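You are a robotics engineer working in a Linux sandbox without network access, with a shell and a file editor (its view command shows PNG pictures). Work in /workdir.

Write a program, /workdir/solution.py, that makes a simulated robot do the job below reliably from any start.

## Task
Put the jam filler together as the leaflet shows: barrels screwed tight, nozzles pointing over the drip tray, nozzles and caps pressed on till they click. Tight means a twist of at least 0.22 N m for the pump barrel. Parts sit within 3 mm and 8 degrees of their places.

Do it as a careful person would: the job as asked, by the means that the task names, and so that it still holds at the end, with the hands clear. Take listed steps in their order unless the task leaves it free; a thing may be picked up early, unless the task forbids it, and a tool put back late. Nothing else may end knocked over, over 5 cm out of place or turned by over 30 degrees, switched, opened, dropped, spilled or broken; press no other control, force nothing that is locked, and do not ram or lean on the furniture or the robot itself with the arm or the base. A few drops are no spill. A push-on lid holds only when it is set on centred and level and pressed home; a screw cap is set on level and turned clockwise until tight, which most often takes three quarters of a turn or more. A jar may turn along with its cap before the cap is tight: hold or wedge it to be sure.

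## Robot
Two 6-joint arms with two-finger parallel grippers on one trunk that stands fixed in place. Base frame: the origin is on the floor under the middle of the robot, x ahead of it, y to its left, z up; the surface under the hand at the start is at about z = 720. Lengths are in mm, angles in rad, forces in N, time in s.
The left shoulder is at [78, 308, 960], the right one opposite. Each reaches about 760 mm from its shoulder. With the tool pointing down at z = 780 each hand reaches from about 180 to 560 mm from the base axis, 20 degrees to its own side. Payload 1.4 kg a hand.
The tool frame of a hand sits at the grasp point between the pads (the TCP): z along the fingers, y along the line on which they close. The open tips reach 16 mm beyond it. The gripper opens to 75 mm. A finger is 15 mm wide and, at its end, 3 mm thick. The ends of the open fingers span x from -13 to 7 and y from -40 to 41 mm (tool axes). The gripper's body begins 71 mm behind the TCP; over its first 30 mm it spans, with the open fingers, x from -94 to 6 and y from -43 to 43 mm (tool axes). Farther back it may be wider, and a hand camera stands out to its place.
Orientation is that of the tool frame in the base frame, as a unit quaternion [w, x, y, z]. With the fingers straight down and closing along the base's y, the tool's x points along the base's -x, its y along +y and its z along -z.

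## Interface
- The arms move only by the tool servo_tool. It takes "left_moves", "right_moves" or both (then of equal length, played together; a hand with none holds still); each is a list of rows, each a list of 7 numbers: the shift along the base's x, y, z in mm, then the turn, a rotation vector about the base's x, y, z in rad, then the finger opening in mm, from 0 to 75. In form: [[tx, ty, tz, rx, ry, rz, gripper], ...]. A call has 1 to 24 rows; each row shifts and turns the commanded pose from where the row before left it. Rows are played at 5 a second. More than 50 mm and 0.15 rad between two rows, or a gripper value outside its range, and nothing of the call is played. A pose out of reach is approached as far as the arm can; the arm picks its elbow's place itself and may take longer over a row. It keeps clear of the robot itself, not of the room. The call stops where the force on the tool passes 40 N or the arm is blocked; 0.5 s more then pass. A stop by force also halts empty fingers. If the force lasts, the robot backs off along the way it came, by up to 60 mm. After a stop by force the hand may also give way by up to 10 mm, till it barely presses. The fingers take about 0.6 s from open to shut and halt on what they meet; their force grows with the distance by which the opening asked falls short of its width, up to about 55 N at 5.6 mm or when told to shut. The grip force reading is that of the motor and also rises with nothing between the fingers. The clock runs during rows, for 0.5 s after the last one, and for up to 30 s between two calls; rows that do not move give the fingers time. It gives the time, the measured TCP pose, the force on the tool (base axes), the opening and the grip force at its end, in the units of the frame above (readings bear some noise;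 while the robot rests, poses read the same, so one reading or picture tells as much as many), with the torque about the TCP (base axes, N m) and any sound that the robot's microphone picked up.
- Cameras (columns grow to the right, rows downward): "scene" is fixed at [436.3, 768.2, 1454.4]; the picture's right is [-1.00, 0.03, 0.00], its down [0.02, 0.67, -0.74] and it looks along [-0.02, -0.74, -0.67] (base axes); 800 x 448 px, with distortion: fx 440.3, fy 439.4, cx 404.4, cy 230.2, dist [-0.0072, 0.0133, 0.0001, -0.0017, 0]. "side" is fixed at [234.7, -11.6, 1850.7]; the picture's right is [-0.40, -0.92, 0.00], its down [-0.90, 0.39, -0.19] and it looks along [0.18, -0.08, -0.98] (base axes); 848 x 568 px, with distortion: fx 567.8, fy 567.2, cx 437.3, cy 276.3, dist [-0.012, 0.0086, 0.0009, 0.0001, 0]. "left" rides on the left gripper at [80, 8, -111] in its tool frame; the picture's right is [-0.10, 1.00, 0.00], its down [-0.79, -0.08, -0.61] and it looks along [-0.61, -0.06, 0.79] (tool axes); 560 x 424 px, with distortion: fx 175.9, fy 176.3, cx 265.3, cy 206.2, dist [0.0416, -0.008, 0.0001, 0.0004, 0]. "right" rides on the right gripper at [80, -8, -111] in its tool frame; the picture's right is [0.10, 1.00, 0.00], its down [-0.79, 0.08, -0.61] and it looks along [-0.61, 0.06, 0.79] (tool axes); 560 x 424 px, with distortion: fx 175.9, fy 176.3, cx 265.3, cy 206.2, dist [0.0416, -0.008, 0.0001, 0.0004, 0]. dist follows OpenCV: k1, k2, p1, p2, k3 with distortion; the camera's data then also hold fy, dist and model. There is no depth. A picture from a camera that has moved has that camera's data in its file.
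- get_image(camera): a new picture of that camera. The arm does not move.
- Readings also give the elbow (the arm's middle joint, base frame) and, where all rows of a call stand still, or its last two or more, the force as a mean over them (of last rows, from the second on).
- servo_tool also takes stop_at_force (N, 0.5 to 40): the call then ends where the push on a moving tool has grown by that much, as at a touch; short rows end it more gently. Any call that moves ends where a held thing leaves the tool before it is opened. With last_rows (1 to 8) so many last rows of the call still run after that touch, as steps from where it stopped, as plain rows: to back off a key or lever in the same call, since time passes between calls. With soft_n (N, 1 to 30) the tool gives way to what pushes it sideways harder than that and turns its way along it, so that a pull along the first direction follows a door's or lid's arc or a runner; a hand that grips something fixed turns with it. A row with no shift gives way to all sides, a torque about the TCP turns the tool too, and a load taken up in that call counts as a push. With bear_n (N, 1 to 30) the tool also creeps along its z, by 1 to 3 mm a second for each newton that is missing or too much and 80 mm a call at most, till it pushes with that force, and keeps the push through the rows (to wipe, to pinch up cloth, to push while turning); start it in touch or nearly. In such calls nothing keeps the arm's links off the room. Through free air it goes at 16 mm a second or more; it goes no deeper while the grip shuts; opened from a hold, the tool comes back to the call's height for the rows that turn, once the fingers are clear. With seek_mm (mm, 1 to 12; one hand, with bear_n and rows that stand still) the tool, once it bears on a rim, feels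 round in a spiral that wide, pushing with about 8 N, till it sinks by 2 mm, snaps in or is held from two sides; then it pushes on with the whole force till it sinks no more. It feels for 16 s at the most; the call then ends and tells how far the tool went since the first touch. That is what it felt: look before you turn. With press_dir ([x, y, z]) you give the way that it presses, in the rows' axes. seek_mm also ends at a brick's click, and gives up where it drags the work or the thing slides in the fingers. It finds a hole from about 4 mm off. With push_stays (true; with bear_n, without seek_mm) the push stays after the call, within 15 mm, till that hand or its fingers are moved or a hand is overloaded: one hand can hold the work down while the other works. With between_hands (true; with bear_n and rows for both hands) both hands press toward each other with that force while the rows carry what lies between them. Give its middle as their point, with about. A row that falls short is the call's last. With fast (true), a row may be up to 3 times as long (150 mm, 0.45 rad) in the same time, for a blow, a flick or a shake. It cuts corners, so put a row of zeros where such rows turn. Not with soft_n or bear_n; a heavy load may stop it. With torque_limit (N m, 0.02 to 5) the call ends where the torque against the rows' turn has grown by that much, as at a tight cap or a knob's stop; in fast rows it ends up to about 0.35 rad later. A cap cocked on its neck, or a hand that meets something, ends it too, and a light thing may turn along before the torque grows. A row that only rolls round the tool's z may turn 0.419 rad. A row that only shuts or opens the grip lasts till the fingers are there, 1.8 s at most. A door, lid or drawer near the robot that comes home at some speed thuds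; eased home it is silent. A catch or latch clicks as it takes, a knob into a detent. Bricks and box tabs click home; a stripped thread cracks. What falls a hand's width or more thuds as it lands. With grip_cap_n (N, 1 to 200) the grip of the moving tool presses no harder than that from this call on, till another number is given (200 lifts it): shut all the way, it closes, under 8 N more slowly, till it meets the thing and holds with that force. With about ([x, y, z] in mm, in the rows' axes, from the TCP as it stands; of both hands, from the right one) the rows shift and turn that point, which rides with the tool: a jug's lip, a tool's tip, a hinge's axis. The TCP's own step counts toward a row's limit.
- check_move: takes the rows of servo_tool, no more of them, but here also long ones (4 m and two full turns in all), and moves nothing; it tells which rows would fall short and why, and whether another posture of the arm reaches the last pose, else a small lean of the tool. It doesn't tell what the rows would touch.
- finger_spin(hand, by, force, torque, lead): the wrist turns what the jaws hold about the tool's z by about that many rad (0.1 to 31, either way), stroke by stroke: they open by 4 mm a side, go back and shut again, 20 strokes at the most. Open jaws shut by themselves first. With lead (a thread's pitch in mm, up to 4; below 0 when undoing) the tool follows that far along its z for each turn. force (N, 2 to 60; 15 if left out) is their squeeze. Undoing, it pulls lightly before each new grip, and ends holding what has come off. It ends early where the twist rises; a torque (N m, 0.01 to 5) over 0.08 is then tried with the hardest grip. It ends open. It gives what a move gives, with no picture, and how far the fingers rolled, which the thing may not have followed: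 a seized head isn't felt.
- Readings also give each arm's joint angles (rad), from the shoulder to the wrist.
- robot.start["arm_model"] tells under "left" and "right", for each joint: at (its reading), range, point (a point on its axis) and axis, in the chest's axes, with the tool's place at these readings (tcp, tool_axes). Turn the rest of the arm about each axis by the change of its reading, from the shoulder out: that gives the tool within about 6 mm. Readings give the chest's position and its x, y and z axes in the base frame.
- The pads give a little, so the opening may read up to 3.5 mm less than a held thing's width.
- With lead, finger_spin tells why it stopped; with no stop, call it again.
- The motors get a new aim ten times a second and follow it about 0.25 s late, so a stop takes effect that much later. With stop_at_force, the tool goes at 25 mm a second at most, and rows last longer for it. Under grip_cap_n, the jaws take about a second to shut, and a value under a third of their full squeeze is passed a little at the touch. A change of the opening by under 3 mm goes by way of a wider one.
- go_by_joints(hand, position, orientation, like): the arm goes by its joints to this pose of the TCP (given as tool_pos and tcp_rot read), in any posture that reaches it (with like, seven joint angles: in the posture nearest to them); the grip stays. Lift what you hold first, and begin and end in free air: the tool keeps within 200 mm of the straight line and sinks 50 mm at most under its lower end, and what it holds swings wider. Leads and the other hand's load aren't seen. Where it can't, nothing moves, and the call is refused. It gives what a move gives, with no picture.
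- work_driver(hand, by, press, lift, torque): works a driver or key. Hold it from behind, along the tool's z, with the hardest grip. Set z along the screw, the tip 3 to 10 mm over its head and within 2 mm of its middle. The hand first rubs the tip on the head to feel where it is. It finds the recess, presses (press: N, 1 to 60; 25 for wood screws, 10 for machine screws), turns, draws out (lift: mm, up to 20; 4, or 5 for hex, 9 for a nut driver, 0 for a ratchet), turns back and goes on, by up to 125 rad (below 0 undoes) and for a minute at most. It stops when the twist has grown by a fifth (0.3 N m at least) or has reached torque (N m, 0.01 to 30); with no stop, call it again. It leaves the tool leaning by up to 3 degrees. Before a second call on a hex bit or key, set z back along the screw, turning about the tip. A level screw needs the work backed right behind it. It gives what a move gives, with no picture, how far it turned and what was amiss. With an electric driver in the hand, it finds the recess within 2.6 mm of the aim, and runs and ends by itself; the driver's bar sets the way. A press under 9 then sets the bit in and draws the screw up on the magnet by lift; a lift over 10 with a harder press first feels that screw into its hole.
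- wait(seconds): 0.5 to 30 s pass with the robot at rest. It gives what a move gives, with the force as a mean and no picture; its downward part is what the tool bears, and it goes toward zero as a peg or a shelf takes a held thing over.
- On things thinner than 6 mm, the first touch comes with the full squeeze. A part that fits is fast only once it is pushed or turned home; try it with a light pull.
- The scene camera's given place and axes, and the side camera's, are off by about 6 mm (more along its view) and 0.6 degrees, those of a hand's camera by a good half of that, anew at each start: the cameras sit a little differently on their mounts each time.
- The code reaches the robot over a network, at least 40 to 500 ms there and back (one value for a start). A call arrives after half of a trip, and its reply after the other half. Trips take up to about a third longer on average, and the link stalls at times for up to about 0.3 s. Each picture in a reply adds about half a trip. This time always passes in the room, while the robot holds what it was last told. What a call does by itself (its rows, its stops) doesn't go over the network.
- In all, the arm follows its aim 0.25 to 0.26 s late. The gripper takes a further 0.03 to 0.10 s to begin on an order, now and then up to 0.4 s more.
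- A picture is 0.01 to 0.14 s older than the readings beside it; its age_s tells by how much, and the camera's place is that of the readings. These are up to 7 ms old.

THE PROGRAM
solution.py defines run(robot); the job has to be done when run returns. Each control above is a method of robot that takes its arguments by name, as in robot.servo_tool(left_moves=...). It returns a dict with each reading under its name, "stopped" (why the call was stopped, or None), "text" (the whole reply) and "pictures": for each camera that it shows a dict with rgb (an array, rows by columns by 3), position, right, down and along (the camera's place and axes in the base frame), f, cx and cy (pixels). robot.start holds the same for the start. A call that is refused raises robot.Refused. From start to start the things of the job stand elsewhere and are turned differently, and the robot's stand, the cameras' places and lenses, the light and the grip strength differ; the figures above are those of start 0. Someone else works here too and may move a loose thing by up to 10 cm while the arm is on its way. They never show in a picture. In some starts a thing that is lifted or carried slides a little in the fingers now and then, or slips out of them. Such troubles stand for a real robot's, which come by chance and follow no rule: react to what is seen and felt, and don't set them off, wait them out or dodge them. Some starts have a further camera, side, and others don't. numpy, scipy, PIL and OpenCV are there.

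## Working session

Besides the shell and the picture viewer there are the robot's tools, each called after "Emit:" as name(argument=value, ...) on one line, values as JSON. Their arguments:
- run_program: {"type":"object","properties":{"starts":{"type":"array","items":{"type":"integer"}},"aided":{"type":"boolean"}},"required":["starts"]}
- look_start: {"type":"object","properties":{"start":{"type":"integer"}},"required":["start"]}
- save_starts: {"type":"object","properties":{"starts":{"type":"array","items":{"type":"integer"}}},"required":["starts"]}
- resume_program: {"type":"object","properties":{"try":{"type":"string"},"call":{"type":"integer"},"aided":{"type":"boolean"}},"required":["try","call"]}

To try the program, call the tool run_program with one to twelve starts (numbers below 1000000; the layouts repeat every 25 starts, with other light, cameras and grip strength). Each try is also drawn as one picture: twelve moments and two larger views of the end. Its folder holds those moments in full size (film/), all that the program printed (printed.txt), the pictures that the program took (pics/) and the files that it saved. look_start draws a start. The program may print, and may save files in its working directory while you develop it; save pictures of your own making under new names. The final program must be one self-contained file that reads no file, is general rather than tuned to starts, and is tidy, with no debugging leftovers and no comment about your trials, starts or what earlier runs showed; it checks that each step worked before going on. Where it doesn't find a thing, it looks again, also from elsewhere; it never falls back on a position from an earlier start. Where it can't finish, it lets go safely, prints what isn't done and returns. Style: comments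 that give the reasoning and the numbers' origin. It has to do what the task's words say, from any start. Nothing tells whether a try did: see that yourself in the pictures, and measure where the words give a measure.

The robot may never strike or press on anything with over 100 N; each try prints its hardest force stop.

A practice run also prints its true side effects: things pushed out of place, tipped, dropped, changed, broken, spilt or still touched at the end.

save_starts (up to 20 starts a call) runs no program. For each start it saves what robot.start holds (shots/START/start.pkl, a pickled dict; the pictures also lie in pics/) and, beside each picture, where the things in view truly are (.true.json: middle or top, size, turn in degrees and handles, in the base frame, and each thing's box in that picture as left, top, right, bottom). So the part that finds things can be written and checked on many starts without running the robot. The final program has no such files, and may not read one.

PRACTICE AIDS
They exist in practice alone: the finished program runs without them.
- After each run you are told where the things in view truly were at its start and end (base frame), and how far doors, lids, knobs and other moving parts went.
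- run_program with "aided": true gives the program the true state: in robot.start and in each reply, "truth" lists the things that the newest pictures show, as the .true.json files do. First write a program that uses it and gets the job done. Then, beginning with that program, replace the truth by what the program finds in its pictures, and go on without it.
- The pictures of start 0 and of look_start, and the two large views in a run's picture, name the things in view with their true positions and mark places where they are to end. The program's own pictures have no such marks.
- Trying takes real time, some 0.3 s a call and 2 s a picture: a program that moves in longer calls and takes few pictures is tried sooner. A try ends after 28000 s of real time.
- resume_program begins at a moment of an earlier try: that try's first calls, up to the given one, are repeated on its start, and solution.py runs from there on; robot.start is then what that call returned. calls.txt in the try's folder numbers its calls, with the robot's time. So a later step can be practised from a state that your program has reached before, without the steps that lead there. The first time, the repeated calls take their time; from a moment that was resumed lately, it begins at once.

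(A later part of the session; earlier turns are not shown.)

View /tmp/a.png

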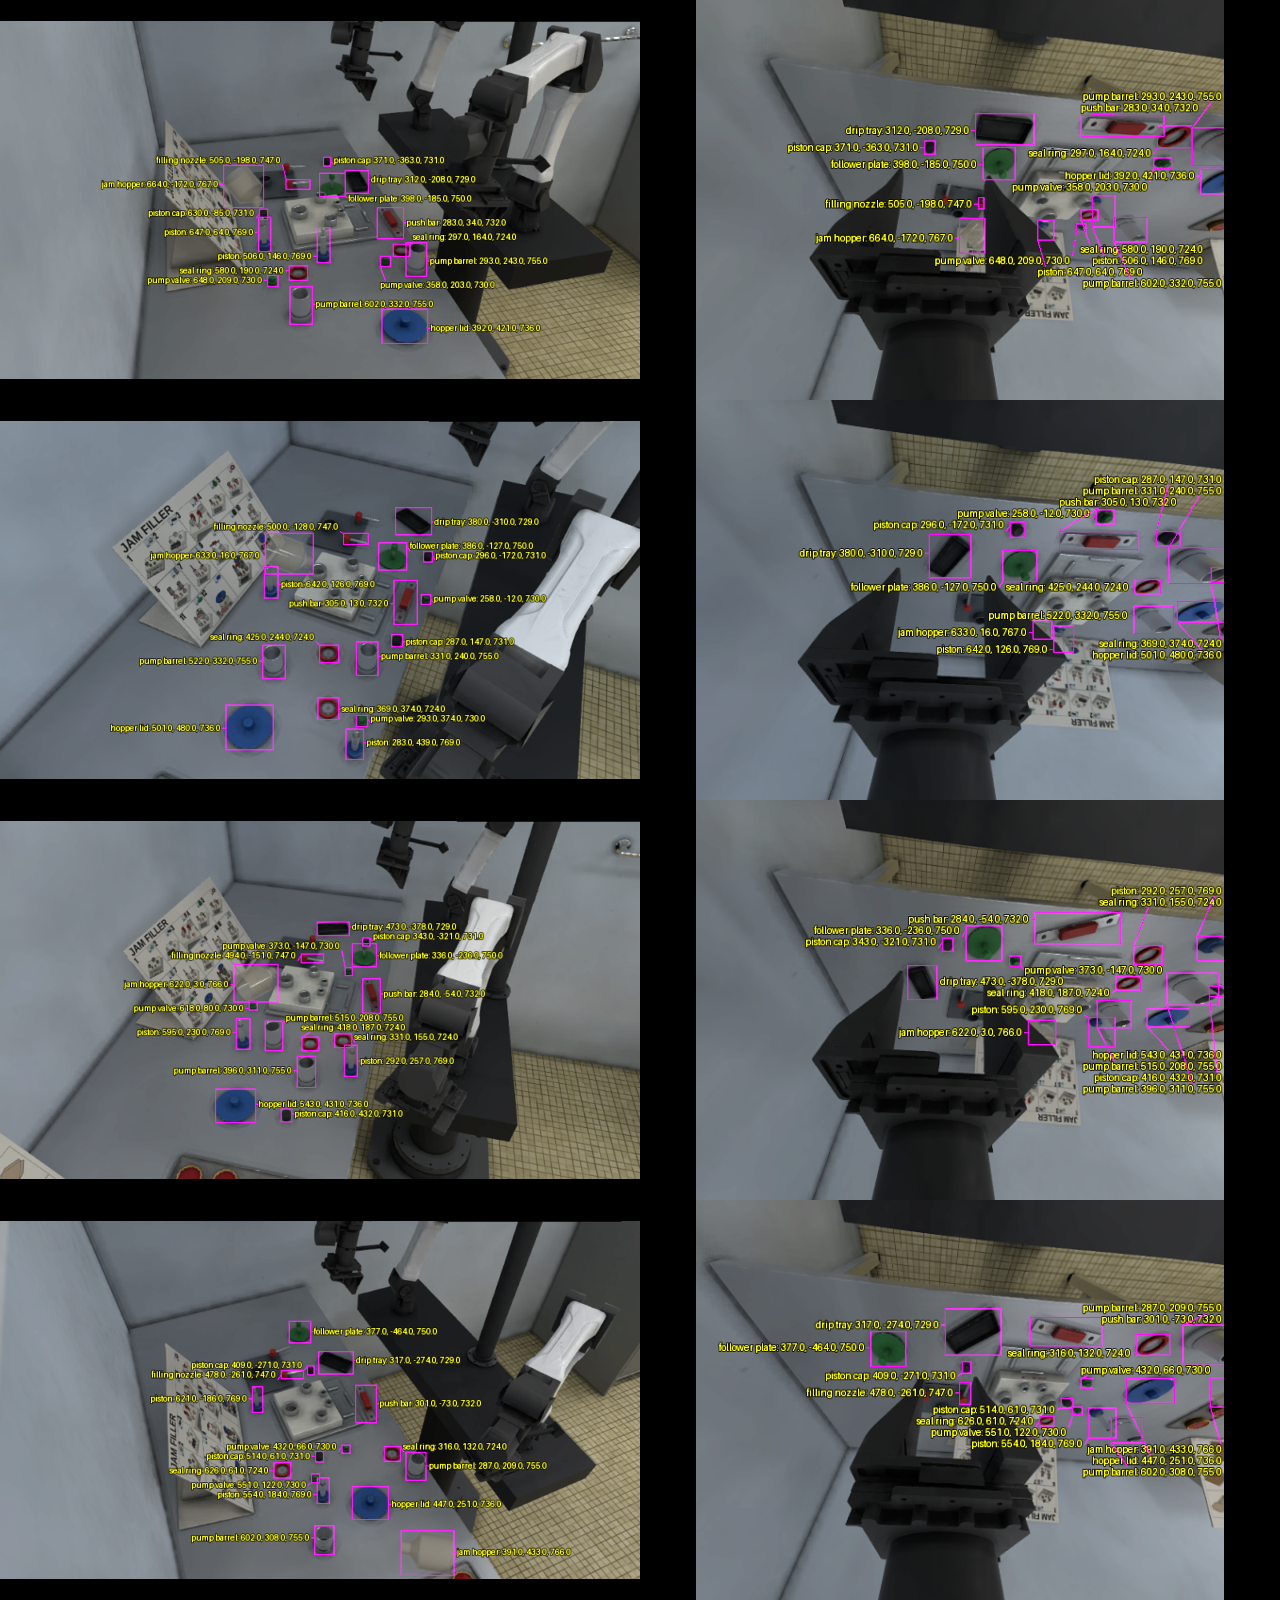

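```bash
cd /workdir; ls; wc -l src/*; ls dev; ls runs | tail -20
```

```text
built028.py
built035.py
dev
pics
runs
shots
solution.py
src
src018
src020
src023
src024
src026
src027
src030
src034
src035
start0
      0 src/__pycache__
    145 src/m1_kin.py
    323 src/m2_shapes.py
    498 src/m3_world.py
    276 src/m4_find.py
    348 src/m5_plan.py
    195 src/m6_arms.py
    358 src/m7_sight.py
    458 src/m8_job.py
   2601 total
F2.json
G.json
__pycache__
ba0.py
ba1.py
bases.pkl
bases.py
build.py
calls.py
collect.py
droptest.py
e1.py
e10.py
e11.py
e12.py
e13.py
e14.py
e15.py
e16.py
e17.py
e18.py
e19.py
e2.py
e20.py
e21.py
e22.py
e23.py
e24.py
e3.py
e4.py
e5.py
e6.py
e7.py
e8.py
e9.py
ed.py
err.py
err2.py
fing.py
geo.py
k0.py
kin.py
lg.sh
lint.py
mv.py
prof.py
replay.py
rig.py
sheet.py
show.py
sol_dev.py
sol_drop.py
sol_h1.py
sol_hop.py
sol_res.py
sol_slips.py
st1.py
st2.py
st3.py
t1.py
t10.py
t11.py
t12.py
t13.py
t14.py
t15.py
t16.py
t17.py
t18.py
t19.py
t2.py
t20.py
t21.py
t22.py
t23.py
t24.py
t25.py
t26.py
t27.py
t28.py
t29.py
t3.py
t30.py
t31.py
t32.py
t33.py
t34.py
t35.py
t36.py
t37.py
t38.py
t39.py
t4.py
t40.py
t41.py
t42.py
t43.py
t44.py
t45.py
t46.py
t47.py
t5.py
t50.py
t51.py
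t52.py
t53.py
t6.py
t60.py
t61.py
t62.py
t63.py
t64.py
t65.py
t66.py
t67.py
t68.py
t69.py
t7.py
t70.py
t71.py
t8.py
t9.py
tr.py
util.py
which.json
x1.py
035_start2000
035_start2001
035_start2002
035_start2003
035_start2004
035_start2005
035_start2006
035_start2007
035_start2008
035_start2009
035_start2010
035_start2011
036_start401
036_start405
036_start406
036_start409
036_start413
036_start414
036_start419
036_start423wc: src/__pycache__: Is a directory
```

```bash
cd /workdir/src; cat m4*.py
```

```text
from m3_world import *  #DEV


# --------------------------------------------------------------------------
# Finding things
# --------------------------------------------------------------------------

REACHABLE = (245.0, 830.0, -560.0, 700.0)       # the part of the table that is searched: x from, to, y from, to
GRID = 3.0                                      # mm; about a pixel or two in a view of the whole table
AMPLE = 25.0                                    # mm; more clearance than this is not worked out
STEEL_WORTH = 0.35                              # of an edge of steel, for which any clutter passes
HERE = np.zeros((1, 3))


def grid(xs, ys, z=0.0):
    return np.stack(np.meshgrid(xs, ys, [z], indexing="ij"), -1)[:, :, 0]


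def cube(reach, step):
    return np.stack(np.meshgrid(*[np.arange(-reach, reach + step / 2, step)] * 3), -1).reshape(-1, 3)


def on_table(x, y, yaw=0.0):
    return shift(x, y, TABLE) @ turn(2, yaw)


def laid(kind, attitude):
    """The pose of a thing turned like that, with its middle over the origin and its lowest point at height 0."""
    shape, pose = SHAPES[kind], shift(-attitude[:3, 3]) @ attitude
    return shift(*-apply(pose, shape.ball[0])[:2], -apply(pose, shape.corners)[:, 2].min()) @ pose


def headings(count):
    return turn(2, np.linspace(0, 2 * np.pi, count, endpoint=False))


def sideways(kind, count, rolls=LYING):
    """The attitudes of a thing that lies on its side, at so many headings."""
    return [heading @ turn(0, roll) for roll in rolls.get(kind, ()) for heading in headings(count)]


def around(pose, reach):
    return pose[0, 3] - reach, pose[0, 3] + reach, pose[1, 3] - reach, pose[1, 3] + reach


def best_views(world, views, point, count):
    """The views that show this point largest."""
    def coarseness(view):
        eye = view.pose[:3, 3]
        shown = view.project(point)[1] and not world.hidden(eye, point[None], world.things + view.robot)[0]
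        return norm(eye - point) / view.focal[0] + 9 * (not shown)

    return sorted(views, key=coarseness)[:count]


def edge_scores(world, views, thing, offsets=HERE, alone=False):
    """The share of the thing's outline that the views show, with the thing shifted by each offset.
    A very short outline proves little."""
    got, due, length = np.zeros((3, len(offsets)))
    for view in views:
        e = world.edges(view, [thing], alone)
        stride = 1 + len(e.point) // 70
        for paint in np.unique(e.paint):
            pick = np.flatnonzero(e.paint == paint)[::stride]
            uv, seen = view.project(e.point[pick] + offsets[:, None])
            slope, normal = view.slopes(paint, uv), e.normal[pick].astype(np.float32)
            across = -(slope[..., 0] * normal[:, 0] + slope[..., 1] * normal[:, 1])
            along = np.abs(slope[..., 0] * normal[:, 1] - slope[..., 1] * normal[:, 0])
            clear = np.clip((np.abs(across) if paint == STEEL else across) - along, 0, None)
            worth, shown = STEEL_WORTH if paint == STEEL else 1, (0.3 + 0.7 * seen) @ e.weight[pick] * stride
            got += worth * (clear / (clear + 0.03)) @ e.weight[pick] * stride
            due += worth * shown
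            length += shown
    return got / (due + 1e-9) * length / (length + 6)


def colour_votes(world, views, paint, points, against=0.1, backdrop=()):
    """For each point, how much the views that can see it agree that it has this paint, with so many votes against.
    A view has no vote where one of the backdrop's things lies behind the point."""
    got, due = np.zeros(len(points)), np.full(len(points), against)
    for view in views:
        eye, (uv, seen) = view.pose[:3, 3], view.project(points)
        amount = view.colour(paint, uv)
        seen[seen] = ~world.hidden(eye, points[seen], world.things + view.robot)
        seen[seen] = ~world.hidden(eye, eye + 5 * (points[seen] - eye), backdrop)
        got += amount * seen
        due += seen
    return got / due


def by_colour(world, views, kind, area, count):
    """Places in the area where the kind's spots have their colour, and its surroundings have not."""
    shape = SHAPES[kind]
    pad = norm(shape.spots[:, :2]).max() + 20
    places = grid(np.arange(area[0] - pad, area[1] + pad, GRID), np.arange(area[2] - pad, area[3] + pad, GRID),
                  TABLE + shape.spots[0, 2])
    votes = np.vstack([colour_votes(world, views, shape.paint, rows.reshape(-1, 3)).reshape(rows.shape[:2])
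                       for rows in np.array_split(places, 1 + places.size // 100000)]).astype(np.float32)
    half = int(pad / GRID)
    cells = grid(*[np.arange(-half, half + 1) * GRID] * 2)
    yaws = np.arange(1 if kind in ROUND else 48 if kind in ("rack", "nozzle") else 24) * np.pi / 24
    best, which = np.full(votes.shape, -1, np.float32), np.zeros(votes.shape)
    for yaw in yaws:
        gap = norm(cells[:, :, None, :2] - apply(turn(2, yaw), shape.spots)[:, :2]).min(2)
        inside, outside = gap < GRID, (gap > 15) & (gap < 19)
        score = cv2.filter2D(votes, -1, inside / inside.sum() - 0.7 * outside / outside.sum())
        which[score > best], best = yaw, np.maximum(score, best)
    peaks = np.argwhere((best == cv2.dilate(best, np.ones((9, 9)))) & (best > 0.35))
    found = []
    for p in sorted(map(tuple, peaks), key=lambda p: -best[p]):
        (x, y, _), pose = places[p], on_table(*places[p][:2], which[p])
        within = area[0] <= x <= area[1] and area[2] <= y <= area[3]
        if len(found) < count and within and not overlaps(world, Thing(kind, pose)):
            found.append((pose, best[p]))
    return found


def by_edges(world, views, kind, area, count, attitudes=(np.eye(4),)):
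    """Places in the area where the kind's outline shows. The outline is drawn anew for each 100 mm tile."""
    found = []
    tile = grid(*[np.arange(-16, 17) * GRID] * 2)
    for x in np.arange(area[0] + 48, area[1] + 48, 33 * GRID):
        for y in np.arange(area[2] + 48, area[3] + 48, 33 * GRID):
            near = sorted(views, key=lambda v: norm(v.pose[:3, 3] - (x, y, TABLE)) / v.focal[0]
                          + 9 * ~v.project(np.array([x, y, TABLE]))[1])[:4]
            for pose in on_table(x, y) @ attitudes:
                score = edge_scores(world, near, Thing(kind, pose), tile.reshape(-1, 3), True).reshape(tile.shape[:2])
                for p in map(tuple, np.argwhere(score == cv2.dilate(score, np.ones((11, 11))))):
                    found.append((shift(tile[p]) @ pose, score[p]))
    kept, middle = [], SHAPES[kind].ball[0]
    for pose, score in sorted(found, key=lambda f: -f[1])[:30 * count * len(attitudes)]:
        if (len(kept) < count and all(norm(apply(pose - other, middle)) > 12 for other, _ in kept)
                and indoors(world, kind, apply(pose, middle)[None])[0] and not overlaps(world, Thing(kind, pose))):
            kept.append((pose, score))
    return kept


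def gaps(world, points, radii, things):
    """For each row of balls, its least distance from the things."""
    least = np.full(len(points), AMPLE)
    for thing in things:
        pose = world.pose(thing)
        middle, size = thing.shape.ball
        row, ball = np.nonzero(norm(points - apply(pose, middle)) < size + radii + AMPLE)
        if len(row):
            np.minimum.at(least, row, thing.shape.distance(apply(inv(pose), points[row, ball])) - radii[ball])
    return least


def overlaps(world, thing):
    """Whether the thing would stand in something that is already known."""
    pose = world.pose(thing)
    inner = apply(pose, (thing.shape.corners - thing.shape.ball[0]) * 0.7 + thing.shape.ball[0])
    for other in world.things:
        back = inv(world.pose(other))
        if other is not thing and other.kind != "room" and other.holder not in HANDS and (
                other.shape.distance(apply(back, inner)).min() < -1
                or norm((back @ pose)[:3, 3]) < 15 and other.kind == thing.kind):
            return True
    return False


def refine(world, views, thing, reach):
    """The best score that the thing's outline gets near its pose, and the pose that gets it."""
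    steps = np.arange(-reach, reach + 1, GRID / 2)
    offsets = grid(steps, steps).reshape(-1, 3)
    pose, own = world.pose(thing), thing.pose
    best = (-1.0, pose)
    for yaw in [0.0] if thing.kind in ROUND and lean_of(pose) < 0.1 else (0.0, -0.04, 0.04, -0.08, 0.08):
        turned = stepped(pose, np.array([0, 0, 0, 0, 0, yaw]))
        thing.pose = inv(world.pose(thing.holder)) @ turned
        score = edge_scores(world, views, thing, offsets)
        best = max(best, (score.max(), shift(offsets[score.argmax()]) @ turned), key=lambda b: b[0])
    thing.pose = own
    return best


def candidates(world, views, kind, area, count):
    """Likely poses of upright things of this kind in the area, as (score, pose), the best first.
    The score is that of the outline, less where the colour is poor."""
    if len(SHAPES[kind].spots):
        rough = [(pose, min(colour + 0.2, 1)) for pose, colour in by_colour(world, views, kind, area, count + 3)]
    elif kind in ROUND:
        rough = [(pose, 1) for pose, _ in by_edges(world, views, kind, area, count + 8)]
    else:
        attitudes = turn(2, np.radians(range(-9, 10, 3)))       # the base faces the robot, within some degrees
        rough = [(pose, 1) for pose, _ in by_edges(world, views, kind, area, count + 2, attitudes)]
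    fine = [(*refine(world, views, Thing(kind, pose), 9), colour) for pose, colour in rough]
    return sorted(((score * colour, pose) for score, pose, colour in fine), key=lambda c: -c[0])


# ---- things that have fallen, and may lie any way on anything

def blobs(world, views, kind, count, height):
    """Points up to this height over the table that have the kind's paint and belong to nothing known,
    each with how much of that paint there is."""
    shape = SHAPES[kind]
    layer = grid(np.arange(*REACHABLE[:2], 4), np.arange(*REACHABLE[2:], 4), TABLE).reshape(-1, 3)
    points = np.vstack([p[sum(view.colour(shape.paint, view.project(p)[0]) for view in views) > 1]
                        for p in (layer + z * UP for z in range(3, height, 5))])
    alike = [t for t in world.things if shape.paint in t.shape.edges[:, 16] and t.kind != "barrel"]
    points = points[(gaps(world, points[:, None], np.zeros(1), alike) > 5) & indoors(world, kind, points)]
    weight = np.clip(colour_votes(world, views, shape.paint, points, 0.7, alike) - 0.4, 0, None) ** 2
    found, size = [], 2 * norm(shape.spots - shape.core).max() + 15
    while weight.any() and len(found) < count:
        own = weight * (norm(points - points[weight.argmax()]) < size)
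        found.append((own @ points / own.sum(), own.sum()))
        weight = weight - own
    return found


def indoors(world, kind, points):
    """At which points a thing could be without reaching into the leaflet, the tarts or the walls.
    Those are drawn some 12 mm too large."""
    girth = np.ptp(SHAPES[kind].corners, axis=0).min() / 2
    return gaps(world, points[:, None], np.array([girth]), [t for t in world.things if t.kind == "room"]) > -12


def support_gap(world, kind, pose):
    """How far a thing floats over whatever is nearest (below zero: how far it reaches into it)."""
    corners = apply(pose, SHAPES[kind].corners)
    others = [t for t in world.things if t.kind != "room" and t.holder not in HANDS]
    return min(corners[:, 2].min() - TABLE, gaps(world, corners[None], np.zeros(len(corners)), others)[0])


def any_way_up(world, views, kind, point):
    """The score and the likeliest pose of a thing with its core near this point. All things that aren't round
    are long in x and come to rest with that about level, so a roll and a yaw will do to begin with."""
    shape, views = SHAPES[kind], best_views(world, views, point, 3)

    def best_of(poses, offsets, alone=False):
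        for pose in poses:
            above = offsets[offsets[:, 2] + apply(pose, shape.corners)[:, 2].min() > TABLE - 2.5]
            if len(above):
                score = edge_scores(world, views, Thing(kind, pose), above, alone)
                yield score.max(), shift(above[score.argmax()]) @ pose

    # The steps are to move the farthest corner by some 6 mm, so that its edges are still met.
    step = np.clip(6 / norm(shape.corners - shape.core).max(), 0.13, 0.4)
    rolls = np.linspace(0, 2 * np.pi, 4 * int(np.pi / 2 / max(step, 0.26)), endpoint=False)
    # A ring is the same either way up. So a cap looks from above, and is then taken to be upright.
    farthest = {"ring": 1.6, "cap": 2.0}.get(kind, 3.15)
    attitudes = np.vstack([headings(int(2 * np.pi * (np.sin(roll) if kind in ROUND else 1) / step) + 1) @ turn(0, roll)
                           for roll in rolls if kind not in ROUND or roll < farthest])
    rough = sorted(best_of(shift(point) @ attitudes @ shift(-shape.core), cube(9, 3), True), key=lambda f: -f[0])
    fine = [(0.0, shift(point))]
    for _, pose in rough[:6]:
        for size in (0.7 * step, 0.3 * step):
            spins = [motion(np.r_[0, 0, 0, s]) for s in cube(size, size) if kind not in ROUND or abs(s[2]) < 0.01]
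            spun = pose @ shift(shape.core) @ spins @ shift(-shape.core)
            score, pose = max(best_of(spun, cube(3, 1.5)), key=lambda f: f[0])
        fine.append((score - 0.03 * max(abs(support_gap(world, kind, pose)) - 3, 0), pose))
    return max(fine, key=lambda f: f[0])


def suspects(world, views, kind, reach):
    """Points where a missing thing may have its core, the likeliest first. It is less likely far from where it
    was lost, and fallen steel is only sought within reach of there. If it hasn't been seen yet, it still stands."""
    shape, lost = SHAPES[kind], world.lost.get(kind)
    if len(shape.spots):
        painted = blobs(world, views, kind, 8, 40 if lost is None else 175)
        found = [(point, amount ** 0.2) for point, amount in painted if amount > 0.2]
    else:
        found = [(pose, score) for score, pose in candidates(world, views, kind, REACHABLE, 2)]
        if lost is not None:
            area = np.clip(around(lost, reach), np.repeat(REACHABLE[::2], 2), np.repeat(REACHABLE[1::2], 2))
            fallen = np.array([laid(kind, attitude) for attitude in sideways(kind, 24, RESTING)])
            found += by_edges(world, views, kind, area, 30, fallen)
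        found = [(apply(pose, shape.core), score) for pose, score in found if score > 0.2]
    if lost is not None:
        found = [(point, score / (1 + norm(point[:2] - lost[:2, 3]) / 600)) for point, score in found]
    kept = []
    for point, _ in sorted(found, key=lambda f: -f[1]):
        if all(norm(point - other) > 15 for other in kept):
            kept.append(point)
    return kept
```

```bash
cd /workdir/src; cat m7*.py
```

```text
from m6_arms import *  #DEV


# --------------------------------------------------------------------------
# Keeping track of things
# --------------------------------------------------------------------------

# What the leaflet lists, with base and rack; the most telling first, since known things hide and rule out others.
COUNT = {"base": 1, "lid": 1, "follower": 1, "rack": 1, "ring": 2, "piston": 2, "valve": 2,
         "bar": 1, "tray": 1, "cap": 2, "barrel": 2, "hopper": 1, "nozzle": 2}
LANDMARKS = list(COUNT)[:7]                     # these show well enough in the scene camera alone
RACKED = [("hopper", shift(0, 0, 8))] + [("nozzle", shift(*at, 10)) for at in NOZZLE_HOLDERS]
WORKPLACE = (380.0, 680.0, -250.0, 300.0)       # where both arms could work on the base

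# Tool poses (x, y, z, heading, tilt) from which a hand's camera overlooks the near and the far part of the table.
VANTAGES = {"left": ((340, 330, 960, 0, -0.1), (440, 400, 925, 0.35, 0.15), (610, 340, 920, 0, 0.5),
                     (590, 110, 920, -0.35, 0.55), (430, 110, 925, -0.3, 0.15)),
            "right": ((340, -280, 960, 0, -0.1), (430, -110, 935, 0.35, 0.15), (590, -120, 930, 0.3, 0.55),
                      (430, -340, 930, -0.3, 0.1))}
STANDING = np.array([1, 1, 0.3, 0.003, 0.003, 0.02])    # how well the pose of a thing on the table is known
SEATED = np.array([1, 1, 2, 0.02, 0.02, 0.03])          # that of a part just let go in its place
FALLEN = np.array([3, 3, 3, 0.08, 0.08, 0.08])          # and that of one that lies any way


def settled(kind, pose):
    """The pose of a thing that lies, and how well it is known: better for a round one on the bare table."""
    middle = SHAPES[kind].ball[0]
    for roll in RESTING.get(kind, ()) if kind in ROUND else ():
        rest = on_table(*apply(pose, middle)[:2], np.arctan2(pose[0, 2], -pose[1, 2])) @ laid(kind, turn(0, roll))
        if abs(lean_of(pose) - roll) < 0.2 and norm(apply(rest, middle) - apply(pose, middle)) < 4:
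            return rest, STANDING * (3, 3, 2, 3, 3, 4)
    return pose, FALLEN


class Sight:
    def __init__(self, arms):
        self.arms, self.world = arms, arms.world
        self.base = None
        self.queried = set()        # the loose things that have once been taken for moved
        self.hunted = {kind: [] for kind in COUNT}      # where each was looked for, and whether it was there
        self.seen = {}  #DEV
        for hand in HANDS:
            self.find_mount(hand, arms.robot.start["pictures"][hand])

    def find_mount(self, hand, picture):
        """A hand's camera may sit too far off its nominal place for the fingers' edges to be matched at once."""
        world = self.world
        view = world.new_view(hand, picture)
        gripper = [part for part in view.robot if part.holder == hand]
        shifts = cube(13, 1)
        score = sum(edge_scores(world, [view], part, -shifts @ world.tool(hand)[:3, :3].T) for part in gripper)
        slot = world.arm_slot[hand][MOUNT][:3]
        world.errors[hand][MOUNT][:3], world.cov[slot, slot] = shifts[score.argmax()], 1.2 ** 2
        world.correct(np.zeros(len(world.cov)), view)
        world.fit(view, gripper)
        self.arms.robot.log("   mount", hand, shifts[score.argmax()], world.errors[hand][MOUNT][:3])  #DEV

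    def tell(self, part):  #DEV
        return "part %.0f/%.2f filler %.2f/%.0f L%d" % (*self.seen.get(part, (0, 0)), *agreement(self.seen, self.world.family(self.base)), self.world.level)  #DEV

    def known(self, kind):
        return [t for t in self.world.things if t.kind == kind]

    def missing(self):
        return [kind for kind in COUNT if len(self.known(kind)) < COUNT[kind]]

    def loose(self):
        return [t for t in self.world.things if t.kind in COUNT and t.kind not in FIXTURES
                and not t.fitted and t.holder not in HANDS]

    # ---- the whole table

    def search(self, views, kinds, least, spread):
        """Look for the missing things of these kinds, and enter those that score more than least. It takes more
        for the base, against which everything is matched, and for a cap, for which any dark corner passes."""
        world = self.world
        for kind in kinds:
            wanted = COUNT[kind] - len(self.known(kind))
            area = WORKPLACE if kind == "base" else REACHABLE
            for score, pose in candidates(world, views, kind, area, wanted) if wanted else ():
                thing = Thing(kind, pose)
                if kind in self.missing() and not overlaps(world, thing): self.arms.robot.log(f"   find {kind} {score:.2f}", pose[:2, 3], self.arms.robot.true(kind, pose))  #DEV
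                clear = score > {"base": 0.42, "cap": 0.55}.get(kind, least)
                if clear and kind in self.missing() and not overlaps(world, thing):
                    world.put(thing, None, pose, STANDING * (spread, spread, 1, 1, 1, 2))
                    if kind == "rack":
                        for name, place in RACKED:
                            if name in self.missing():
                                world.put(Thing(name, None), thing, place, [0.7, 0.7, 0.5, 0.01, 0.01, 0.03])
                    for view in views:
                        world.fit(view, world.family(thing))

    def trace(self, views, fixture):
        """Base and rack stand loose too. Find one anew, with all that it carries, if it isn't where it was."""
        world, family = self.world, self.world.family(fixture)
        here = edge_scores(world, views, fixture)[0]
        self.arms.robot.log(f"   trace {fixture.kind} {here:.2f}")  #DEV
        if here < 0.45:
            world.things = [t for t in world.things if t not in family]
            rough = by_edges(world, views, fixture.kind, around(fixture.pose, 120), 4,
                             turn(2, yaw_of(fixture.pose) + np.radians(range(-15, 16, 3))))
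            world.things += family
            old, best = fixture.pose, (here + 0.05, fixture.pose)
            for pose, _ in rough:
                fixture.pose = pose
                best = max(best, refine(world, views, fixture, 9), key=lambda b: b[0])
            fixture.pose = best[1]
            self.arms.robot.log(f"   traced {fixture.kind} {best[0]:.2f}", between(old, best[1]))  #DEV
            if fixture.pose is not old:
                world.put(fixture, None, fixture.pose, STANDING * (3, 3, 1, 1, 1, 1))
                for view in views:
                    world.fit(view, family)

    def evidence(self, views, thing):
        """How much of a thing the views should show (in 4 px of edge), and how well they do, from 0 to 1."""
        world = self.world
        edges = [world.edges(view, [thing]) for view in views]
        due, steel = sum(e.weight.sum() for e in edges), sum(e.weight @ (e.paint == STEEL) for e in edges)
        if thing.kind == "valve" and thing.holder is not None:
            # Down in its neck a valve shows only the top of its knob; higher up it would cover the rim.
            knob, rim = (colour_votes(world, views, GREEN, apply(world.pose(thing), circle(r, z, 12)))
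                         for r, z in ((3.5, 20), (14.5, 21.5)))
            self.arms.robot.log("   valve", knob.mean().round(2), np.sort(rim)[-3:].mean().round(2))  #DEV
            return due, knob.mean() - np.sort(rim)[-3:].mean()
        # Steel mirrors what is round it, so its outline is a third fainter than a painted one.
        faint = 1 - 0.33 * STEEL_WORTH * steel / (due - (1 - STEEL_WORTH) * steel + 1e-6)
        return due, edge_scores(world, views, thing)[0] * (due + 6) / (due + 1e-6) / faint

    def weed(self, views):
        """Forget what the views don't show where it was."""
        for fixture in self.known("base") + self.known("rack"):
            self.trace(views, fixture)
        for thing in self.loose():
            due, score = self.evidence(views, thing)
            if score < 0.42: self.arms.robot.log(f"   weak {thing.kind} {due:.0f}/{score:.2f}", self.arms.robot.true(thing.kind, self.world.pose(thing)))  #DEV
            if due > 8 and score < 0.33:
                self.world.forget(thing)

    def revise(self, views, sockets):
        """Look for what is missing: first in the sockets (kind, fixture, pose on it) that it may have dropped into."""
        world = self.world
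        self.weed(views)
        holders = [(kind, rack, pose) for rack in self.known("rack") for kind, pose in RACKED]
        for kind, fixture, pose in sockets + holders:
            thing = Thing(kind, pose, fixture)
            taken = any(norm((world.pose(t) - world.pose(thing))[:3, 3]) < 15 for t in self.known(kind))
            if kind in self.missing() and not taken:
                self.enter(views, thing, SEATED)
        self.search(views, FIXTURES, 0.4, 5)
        # What has fallen comes first, since it may hide what only seems to be gone.
        for kind in [socket[0] for socket in sockets[:1]] + [k for k in COUNT if not sockets or k != sockets[0][0]]:
            while kind in self.missing() and kind not in FIXTURES and self.hunt(views, kind):
                pass

    def enter(self, views, thing, spread):
        """Enter a thing into the model if, once fitted, the views bear it out."""
        world, lost = self.world, dict(self.world.lost)
        world.put(thing, thing.holder, thing.pose, spread)
        for view in views:
            world.fit(view, [thing])
        due, score = self.evidence(views, thing)
        self.arms.robot.log(f"   enter {thing.kind} {due:.0f}/{score:.2f} lean {np.degrees(lean_of(world.pose(thing))):.0f}", apply(world.pose(thing), thing.shape.ball[0]), self.arms.robot.true(thing.kind, self.world.pose(thing)))  #DEV
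        if due < 8 or score < 0.42:
            world.forget(thing)
            world.lost = lost
        return thing in world.things

    def hunt(self, views, kind):
        """Go and look closely at the likeliest places for a missing thing. Returns whether it is found."""
        world, shape = self.world, SHAPES[kind]

        def stale(point):
            # If it was found there twice and is missing again, that may have been the table's edge or a shadow.
            return sum(1 if there else 2 for old, there in self.hunted[kind] if norm(point - old) < 30) > 1

        self.arms.robot.keep(world, views, kind)  #DEV
        in_vain = sum(not there for _, there in self.hunted[kind])
        found = sorted(suspects(world, views, kind, 240 + 60 * in_vain), key=stale)
        self.arms.robot.log("   suspects", kind, [p.round().tolist() for p in found[:5]])  #DEV
        for core in found[:4]:
            # The fingers stay over the height that the thing would have if it stood.
            point = core + UP * max(shape.corners[:, 2].max() - shape.core[2] - 25, 10)
            for hand, way in close_ups(world, point):
                self.overlook(views, hand, way)
            near = best_views(world, views, core, 3)
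            standing = [f for f in candidates(world, near, kind, around(shift(core), 20), 1)
                        if not overlaps(world, Thing(kind, f[1]))]
            score, pose = any_way_up(world, near, kind, core)
            self.arms.robot.keep(world, views, kind, core)  #DEV
            self.arms.robot.log(f"   close {kind} fallen {score:.2f} standing", [round(float(s), 2) for s, _ in standing[:1]])  #DEV
            # With more ways to turn, a fallen pose always fits a little better.
            if standing and standing[0][0] > score - 0.06:
                score, pose, spread = max(score, standing[0][0]), standing[0][1], STANDING * (3, 3, 1, 1, 1, 2)
            else:
                pose, spread = settled(kind, pose)
            # Any clutter passes for steel, so that takes more proof.
            there = score > (0.25 if len(shape.spots) else 0.38) and self.enter(near, Thing(kind, pose), spread)
            self.hunted[kind].append((core, there))
            if there:
                return True
        return False

    def vantages(self, near):
        poses = [(hand, shift(v[:3]) @ tool(*v[3:])) for hand in HANDS for v in VANTAGES[hand]]
        if near is not None:
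            poses.sort(key=lambda p: norm(p[1][:2, 3] + (20, 0) - near[:2]))
            poses = sorted(poses[:3], key=lambda p: p[0]) + sorted(poses[3:], key=lambda p: p[0])
        return poses

    def overlook(self, views, hand, pose):
        """Add a picture from there to the views."""
        self.arms.travel(hand, pose)
        view = self.arms.picture(hand)
        if self.world.take_in(view, anew=True) or self.base:
            self.world.keep_view(view)
            views.append(view)
        self.arms.robot.log("   vantage", hand, pose[:3, 3], self.world.level, views[-1] is view)  #DEV

    def survey(self, near, sockets):
        """Look the table over, with the scene camera and then from each vantage. If the trouble was near some
        point, the three nearest come first and may do."""
        arms, world = self.arms, self.world
        for hand in HANDS:
            arms.park(hand)
        views = [arms.picture("scene")]
        try:
            if self.base:
                world.take_in(views[0])
            else:
                self.search(views, LANDMARKS, 0.3, 25)
            for i, (hand, pose) in enumerate(self.vantages(near)):
                self.overlook(views, hand, overhead(world, hand, pose, world.load(hand)))
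                if near is not None and i == 2:
                    self.revise(views, sockets)
                    if not self.missing():
                        return
            if not self.base:
                self.take_stock(views)
            if self.base:
                self.revise(views, sockets)
        finally:
            for view in views:
                world.drop_slot(view)

    def glance(self, hand, near):
        """A hand that holds a part keeps over the middle of the table, so that nothing can fall off it.
        It only sees whether things are still there, from its two nearest vantages."""
        world, views = self.world, []
        try:
            for pose in [pose for owner, pose in self.vantages(near) if owner == hand][:2]:
                self.overlook(views, hand, overhead(world, hand, pose, world.load(hand)))
            views.append(self.arms.picture("scene"))
            world.take_in(views[-1])
            self.weed(views)
        finally:
            for view in views:
                world.drop_slot(view)

    def take_stock(self, views):
        """At first everything stands upright on the table. What was found in the scene camera alone is checked."""
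        self.weed(views)
        self.search(views, COUNT, 0.4, 5)
        if self.known("base"):
            self.base = self.known("base")[0]
            self.world.things.append(Thing("room", self.base.pose))
        self.world.lost.clear()

    # ---- close by

    def look(self, camera):
        """Take a picture in. Returns it, and for each thing how much outline is due and the share found."""
        world, view = self.world, self.arms.picture(camera)
        held = view.hand and self.world.load(camera)
        seen = world.take_in(view)
        if seen is None: self.arms.robot.log("   no match", camera)  #DEV
        if seen is None:
            seen = world.fit(view, [held]) if held else {}
        if held and seen[held][1] < 0.7 and seen[held][0] > 11:        # of less, any pose may fit by chance
            self.reseat(view, seen, held)
        if view.slot is not None:
            world.drop_slot(view)
        self.seen = seen  #DEV
        return view, seen

    def try_pose(self, view, seen, thing, pose, spread, pivot=None, gain=0.1):
        """Try another pose in its holder for a thing, and keep it if that much more of the outline is found."""
        world, (was_due, was_found) = self.world, seen.get(thing, (0, 0))
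        before = world.snapshot()
        old = thing.pose  #DEV
        thing.pose = pose
        world.doubt(thing, spread, pivot)
        due, found = world.fit(view, [thing])[thing]
        if found > max(0.5, was_found + gain) and due > 0.7 * was_due:
            self.arms.robot.log(f"   {'SLID' if pivot is not None else 'SHIFTED'} {thing.kind} {was_due:.0f}/{was_found:.2f}>{due:.0f}/{found:.2f}", between(old, thing.pose) * (1, 1, 1, 57, 57, 57), self.arms.robot.true(thing.kind, world.pose(thing)))  #DEV
            seen[thing] = due, found
        else:
            world.restore(before, view)

    def reseat(self, view, seen, part):
        """Find a held part anew if it has slid in the fingers: along the pads, or about the line they close on."""
        world, old = self.world, part.pose
        steps = np.arange(-8, 9) * 1.5
        slides = grid(steps, steps).reshape(-1, 3)[:, (0, 2, 1)]
        offsets = slides @ world.tool(part.holder)[:3, :3].T
        best = edge_scores(world, [view], part)[0] + 0.04, old
        for pitch in np.radians(range(-24, 25, 6)):
            part.pose = shift(FINGERTIPS) @ turn(1, pitch) @ shift(-FINGERTIPS) @ old
            score = edge_scores(world, [view], part, offsets) - 0.003 * norm(slides) - 0.1 * abs(pitch)
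            best = max(best, (score.max(), shift(slides[score.argmax()]) @ part.pose), key=lambda b: b[0])
        part.pose = old
        if best[1] is not old:
            # Its weight may draw it a little way down; any other slide takes a knock, and better proof.
            step = between(world.pose(part), world.tool(part.holder) @ best[1])
            sagged = step[2] < -1 and norm(step[3:]) < 0.15
            self.try_pose(view, seen, part, best[1], [2, 0.4, 2, 0.01, 0.06, 0.01], FINGERTIPS, 0.1 if sagged else 0.2)

    def touched(self, held=None):
        """After a touch the base, which stands loose, may have slid, and so may a part in the fingers."""
        self.world.doubt(self.base, [0.7, 0.7, 0, 0, 0, 0.005])
        if held:
            self.world.doubt(held, [0.7, 0.2, 0.7, 0.01, 0.03, 0.01], FINGERTIPS)

    def confirm(self, hand, part):
        """Make sure, as far as it shows, that a loose part is where the hand is about to take it."""
        world = self.world
        world.doubt(part, STANDING * (1, 1, 0, 0, 0, 0.5))
        view, seen = self.look(hand)
        score, pose = refine(world, [view], part, 24)
        if score > edge_scores(world, [view], part)[0] + 0.08 or doubtful(seen, [part], 0.6, 8):
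            self.try_pose(view, seen, part, inv(world.pose(part.holder)) @ pose, STANDING * (3, 3, 1, 1, 1, 2))
        if agreement(seen, [part])[0] < 0.5: self.arms.robot.log("  LOW", part.kind, self.tell(part), f"refined {score:.2f}", between(world.pose(part), pose)[:2], self.arms.robot.true(part.kind, pose))  #DEV
        if not seen or doubtful(seen, [part], 0.42, 8):
            if part.holder is None:
                world.forget(part)
            raise Trouble(f"the {part.kind} isn't where it was")
        return view, seen

    def check_table(self, view, seen):
        """Make sure that nothing loose in the picture has been moved, since it might now be in the way."""
        for thing in self.loose():
            if thing not in self.queried and doubtful(seen, [thing], 0.25, 10):
                score = refine(self.world, [view], thing, 9)[0]
                self.arms.robot.log("   gone?", view.hand, thing.kind, "%.0f/%.2f" % seen[thing], f"{score:.2f}", self.arms.robot.true(thing.kind, self.world.pose(thing)))  #DEV
                if score < 0.28:
                    self.queried.add(thing)
                    raise Trouble(f"the {thing.kind} isn't where it was")

    def check_hold(self, hand, part):
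        """See how the part sits in the fingers. Returns what was seen."""
        self.world.doubt(part, [0.2, 0.05, 0.2, 0.002, 0.01, 0.002], FINGERTIPS)
        seen = self.look(hand)[1]
        if agreement(seen, [part])[0] < 0.5: self.arms.robot.log("  LOW held", part.kind, self.tell(part), self.arms.robot.true(part.kind, self.world.pose(part)))  #DEV
        return seen

    def check_filler(self, seen):
        """Make sure that the filler is where it is thought to be."""
        if agreement(seen, self.world.family(self.base))[0] < 0.35:
            raise Trouble("the filler isn't where it was")
```

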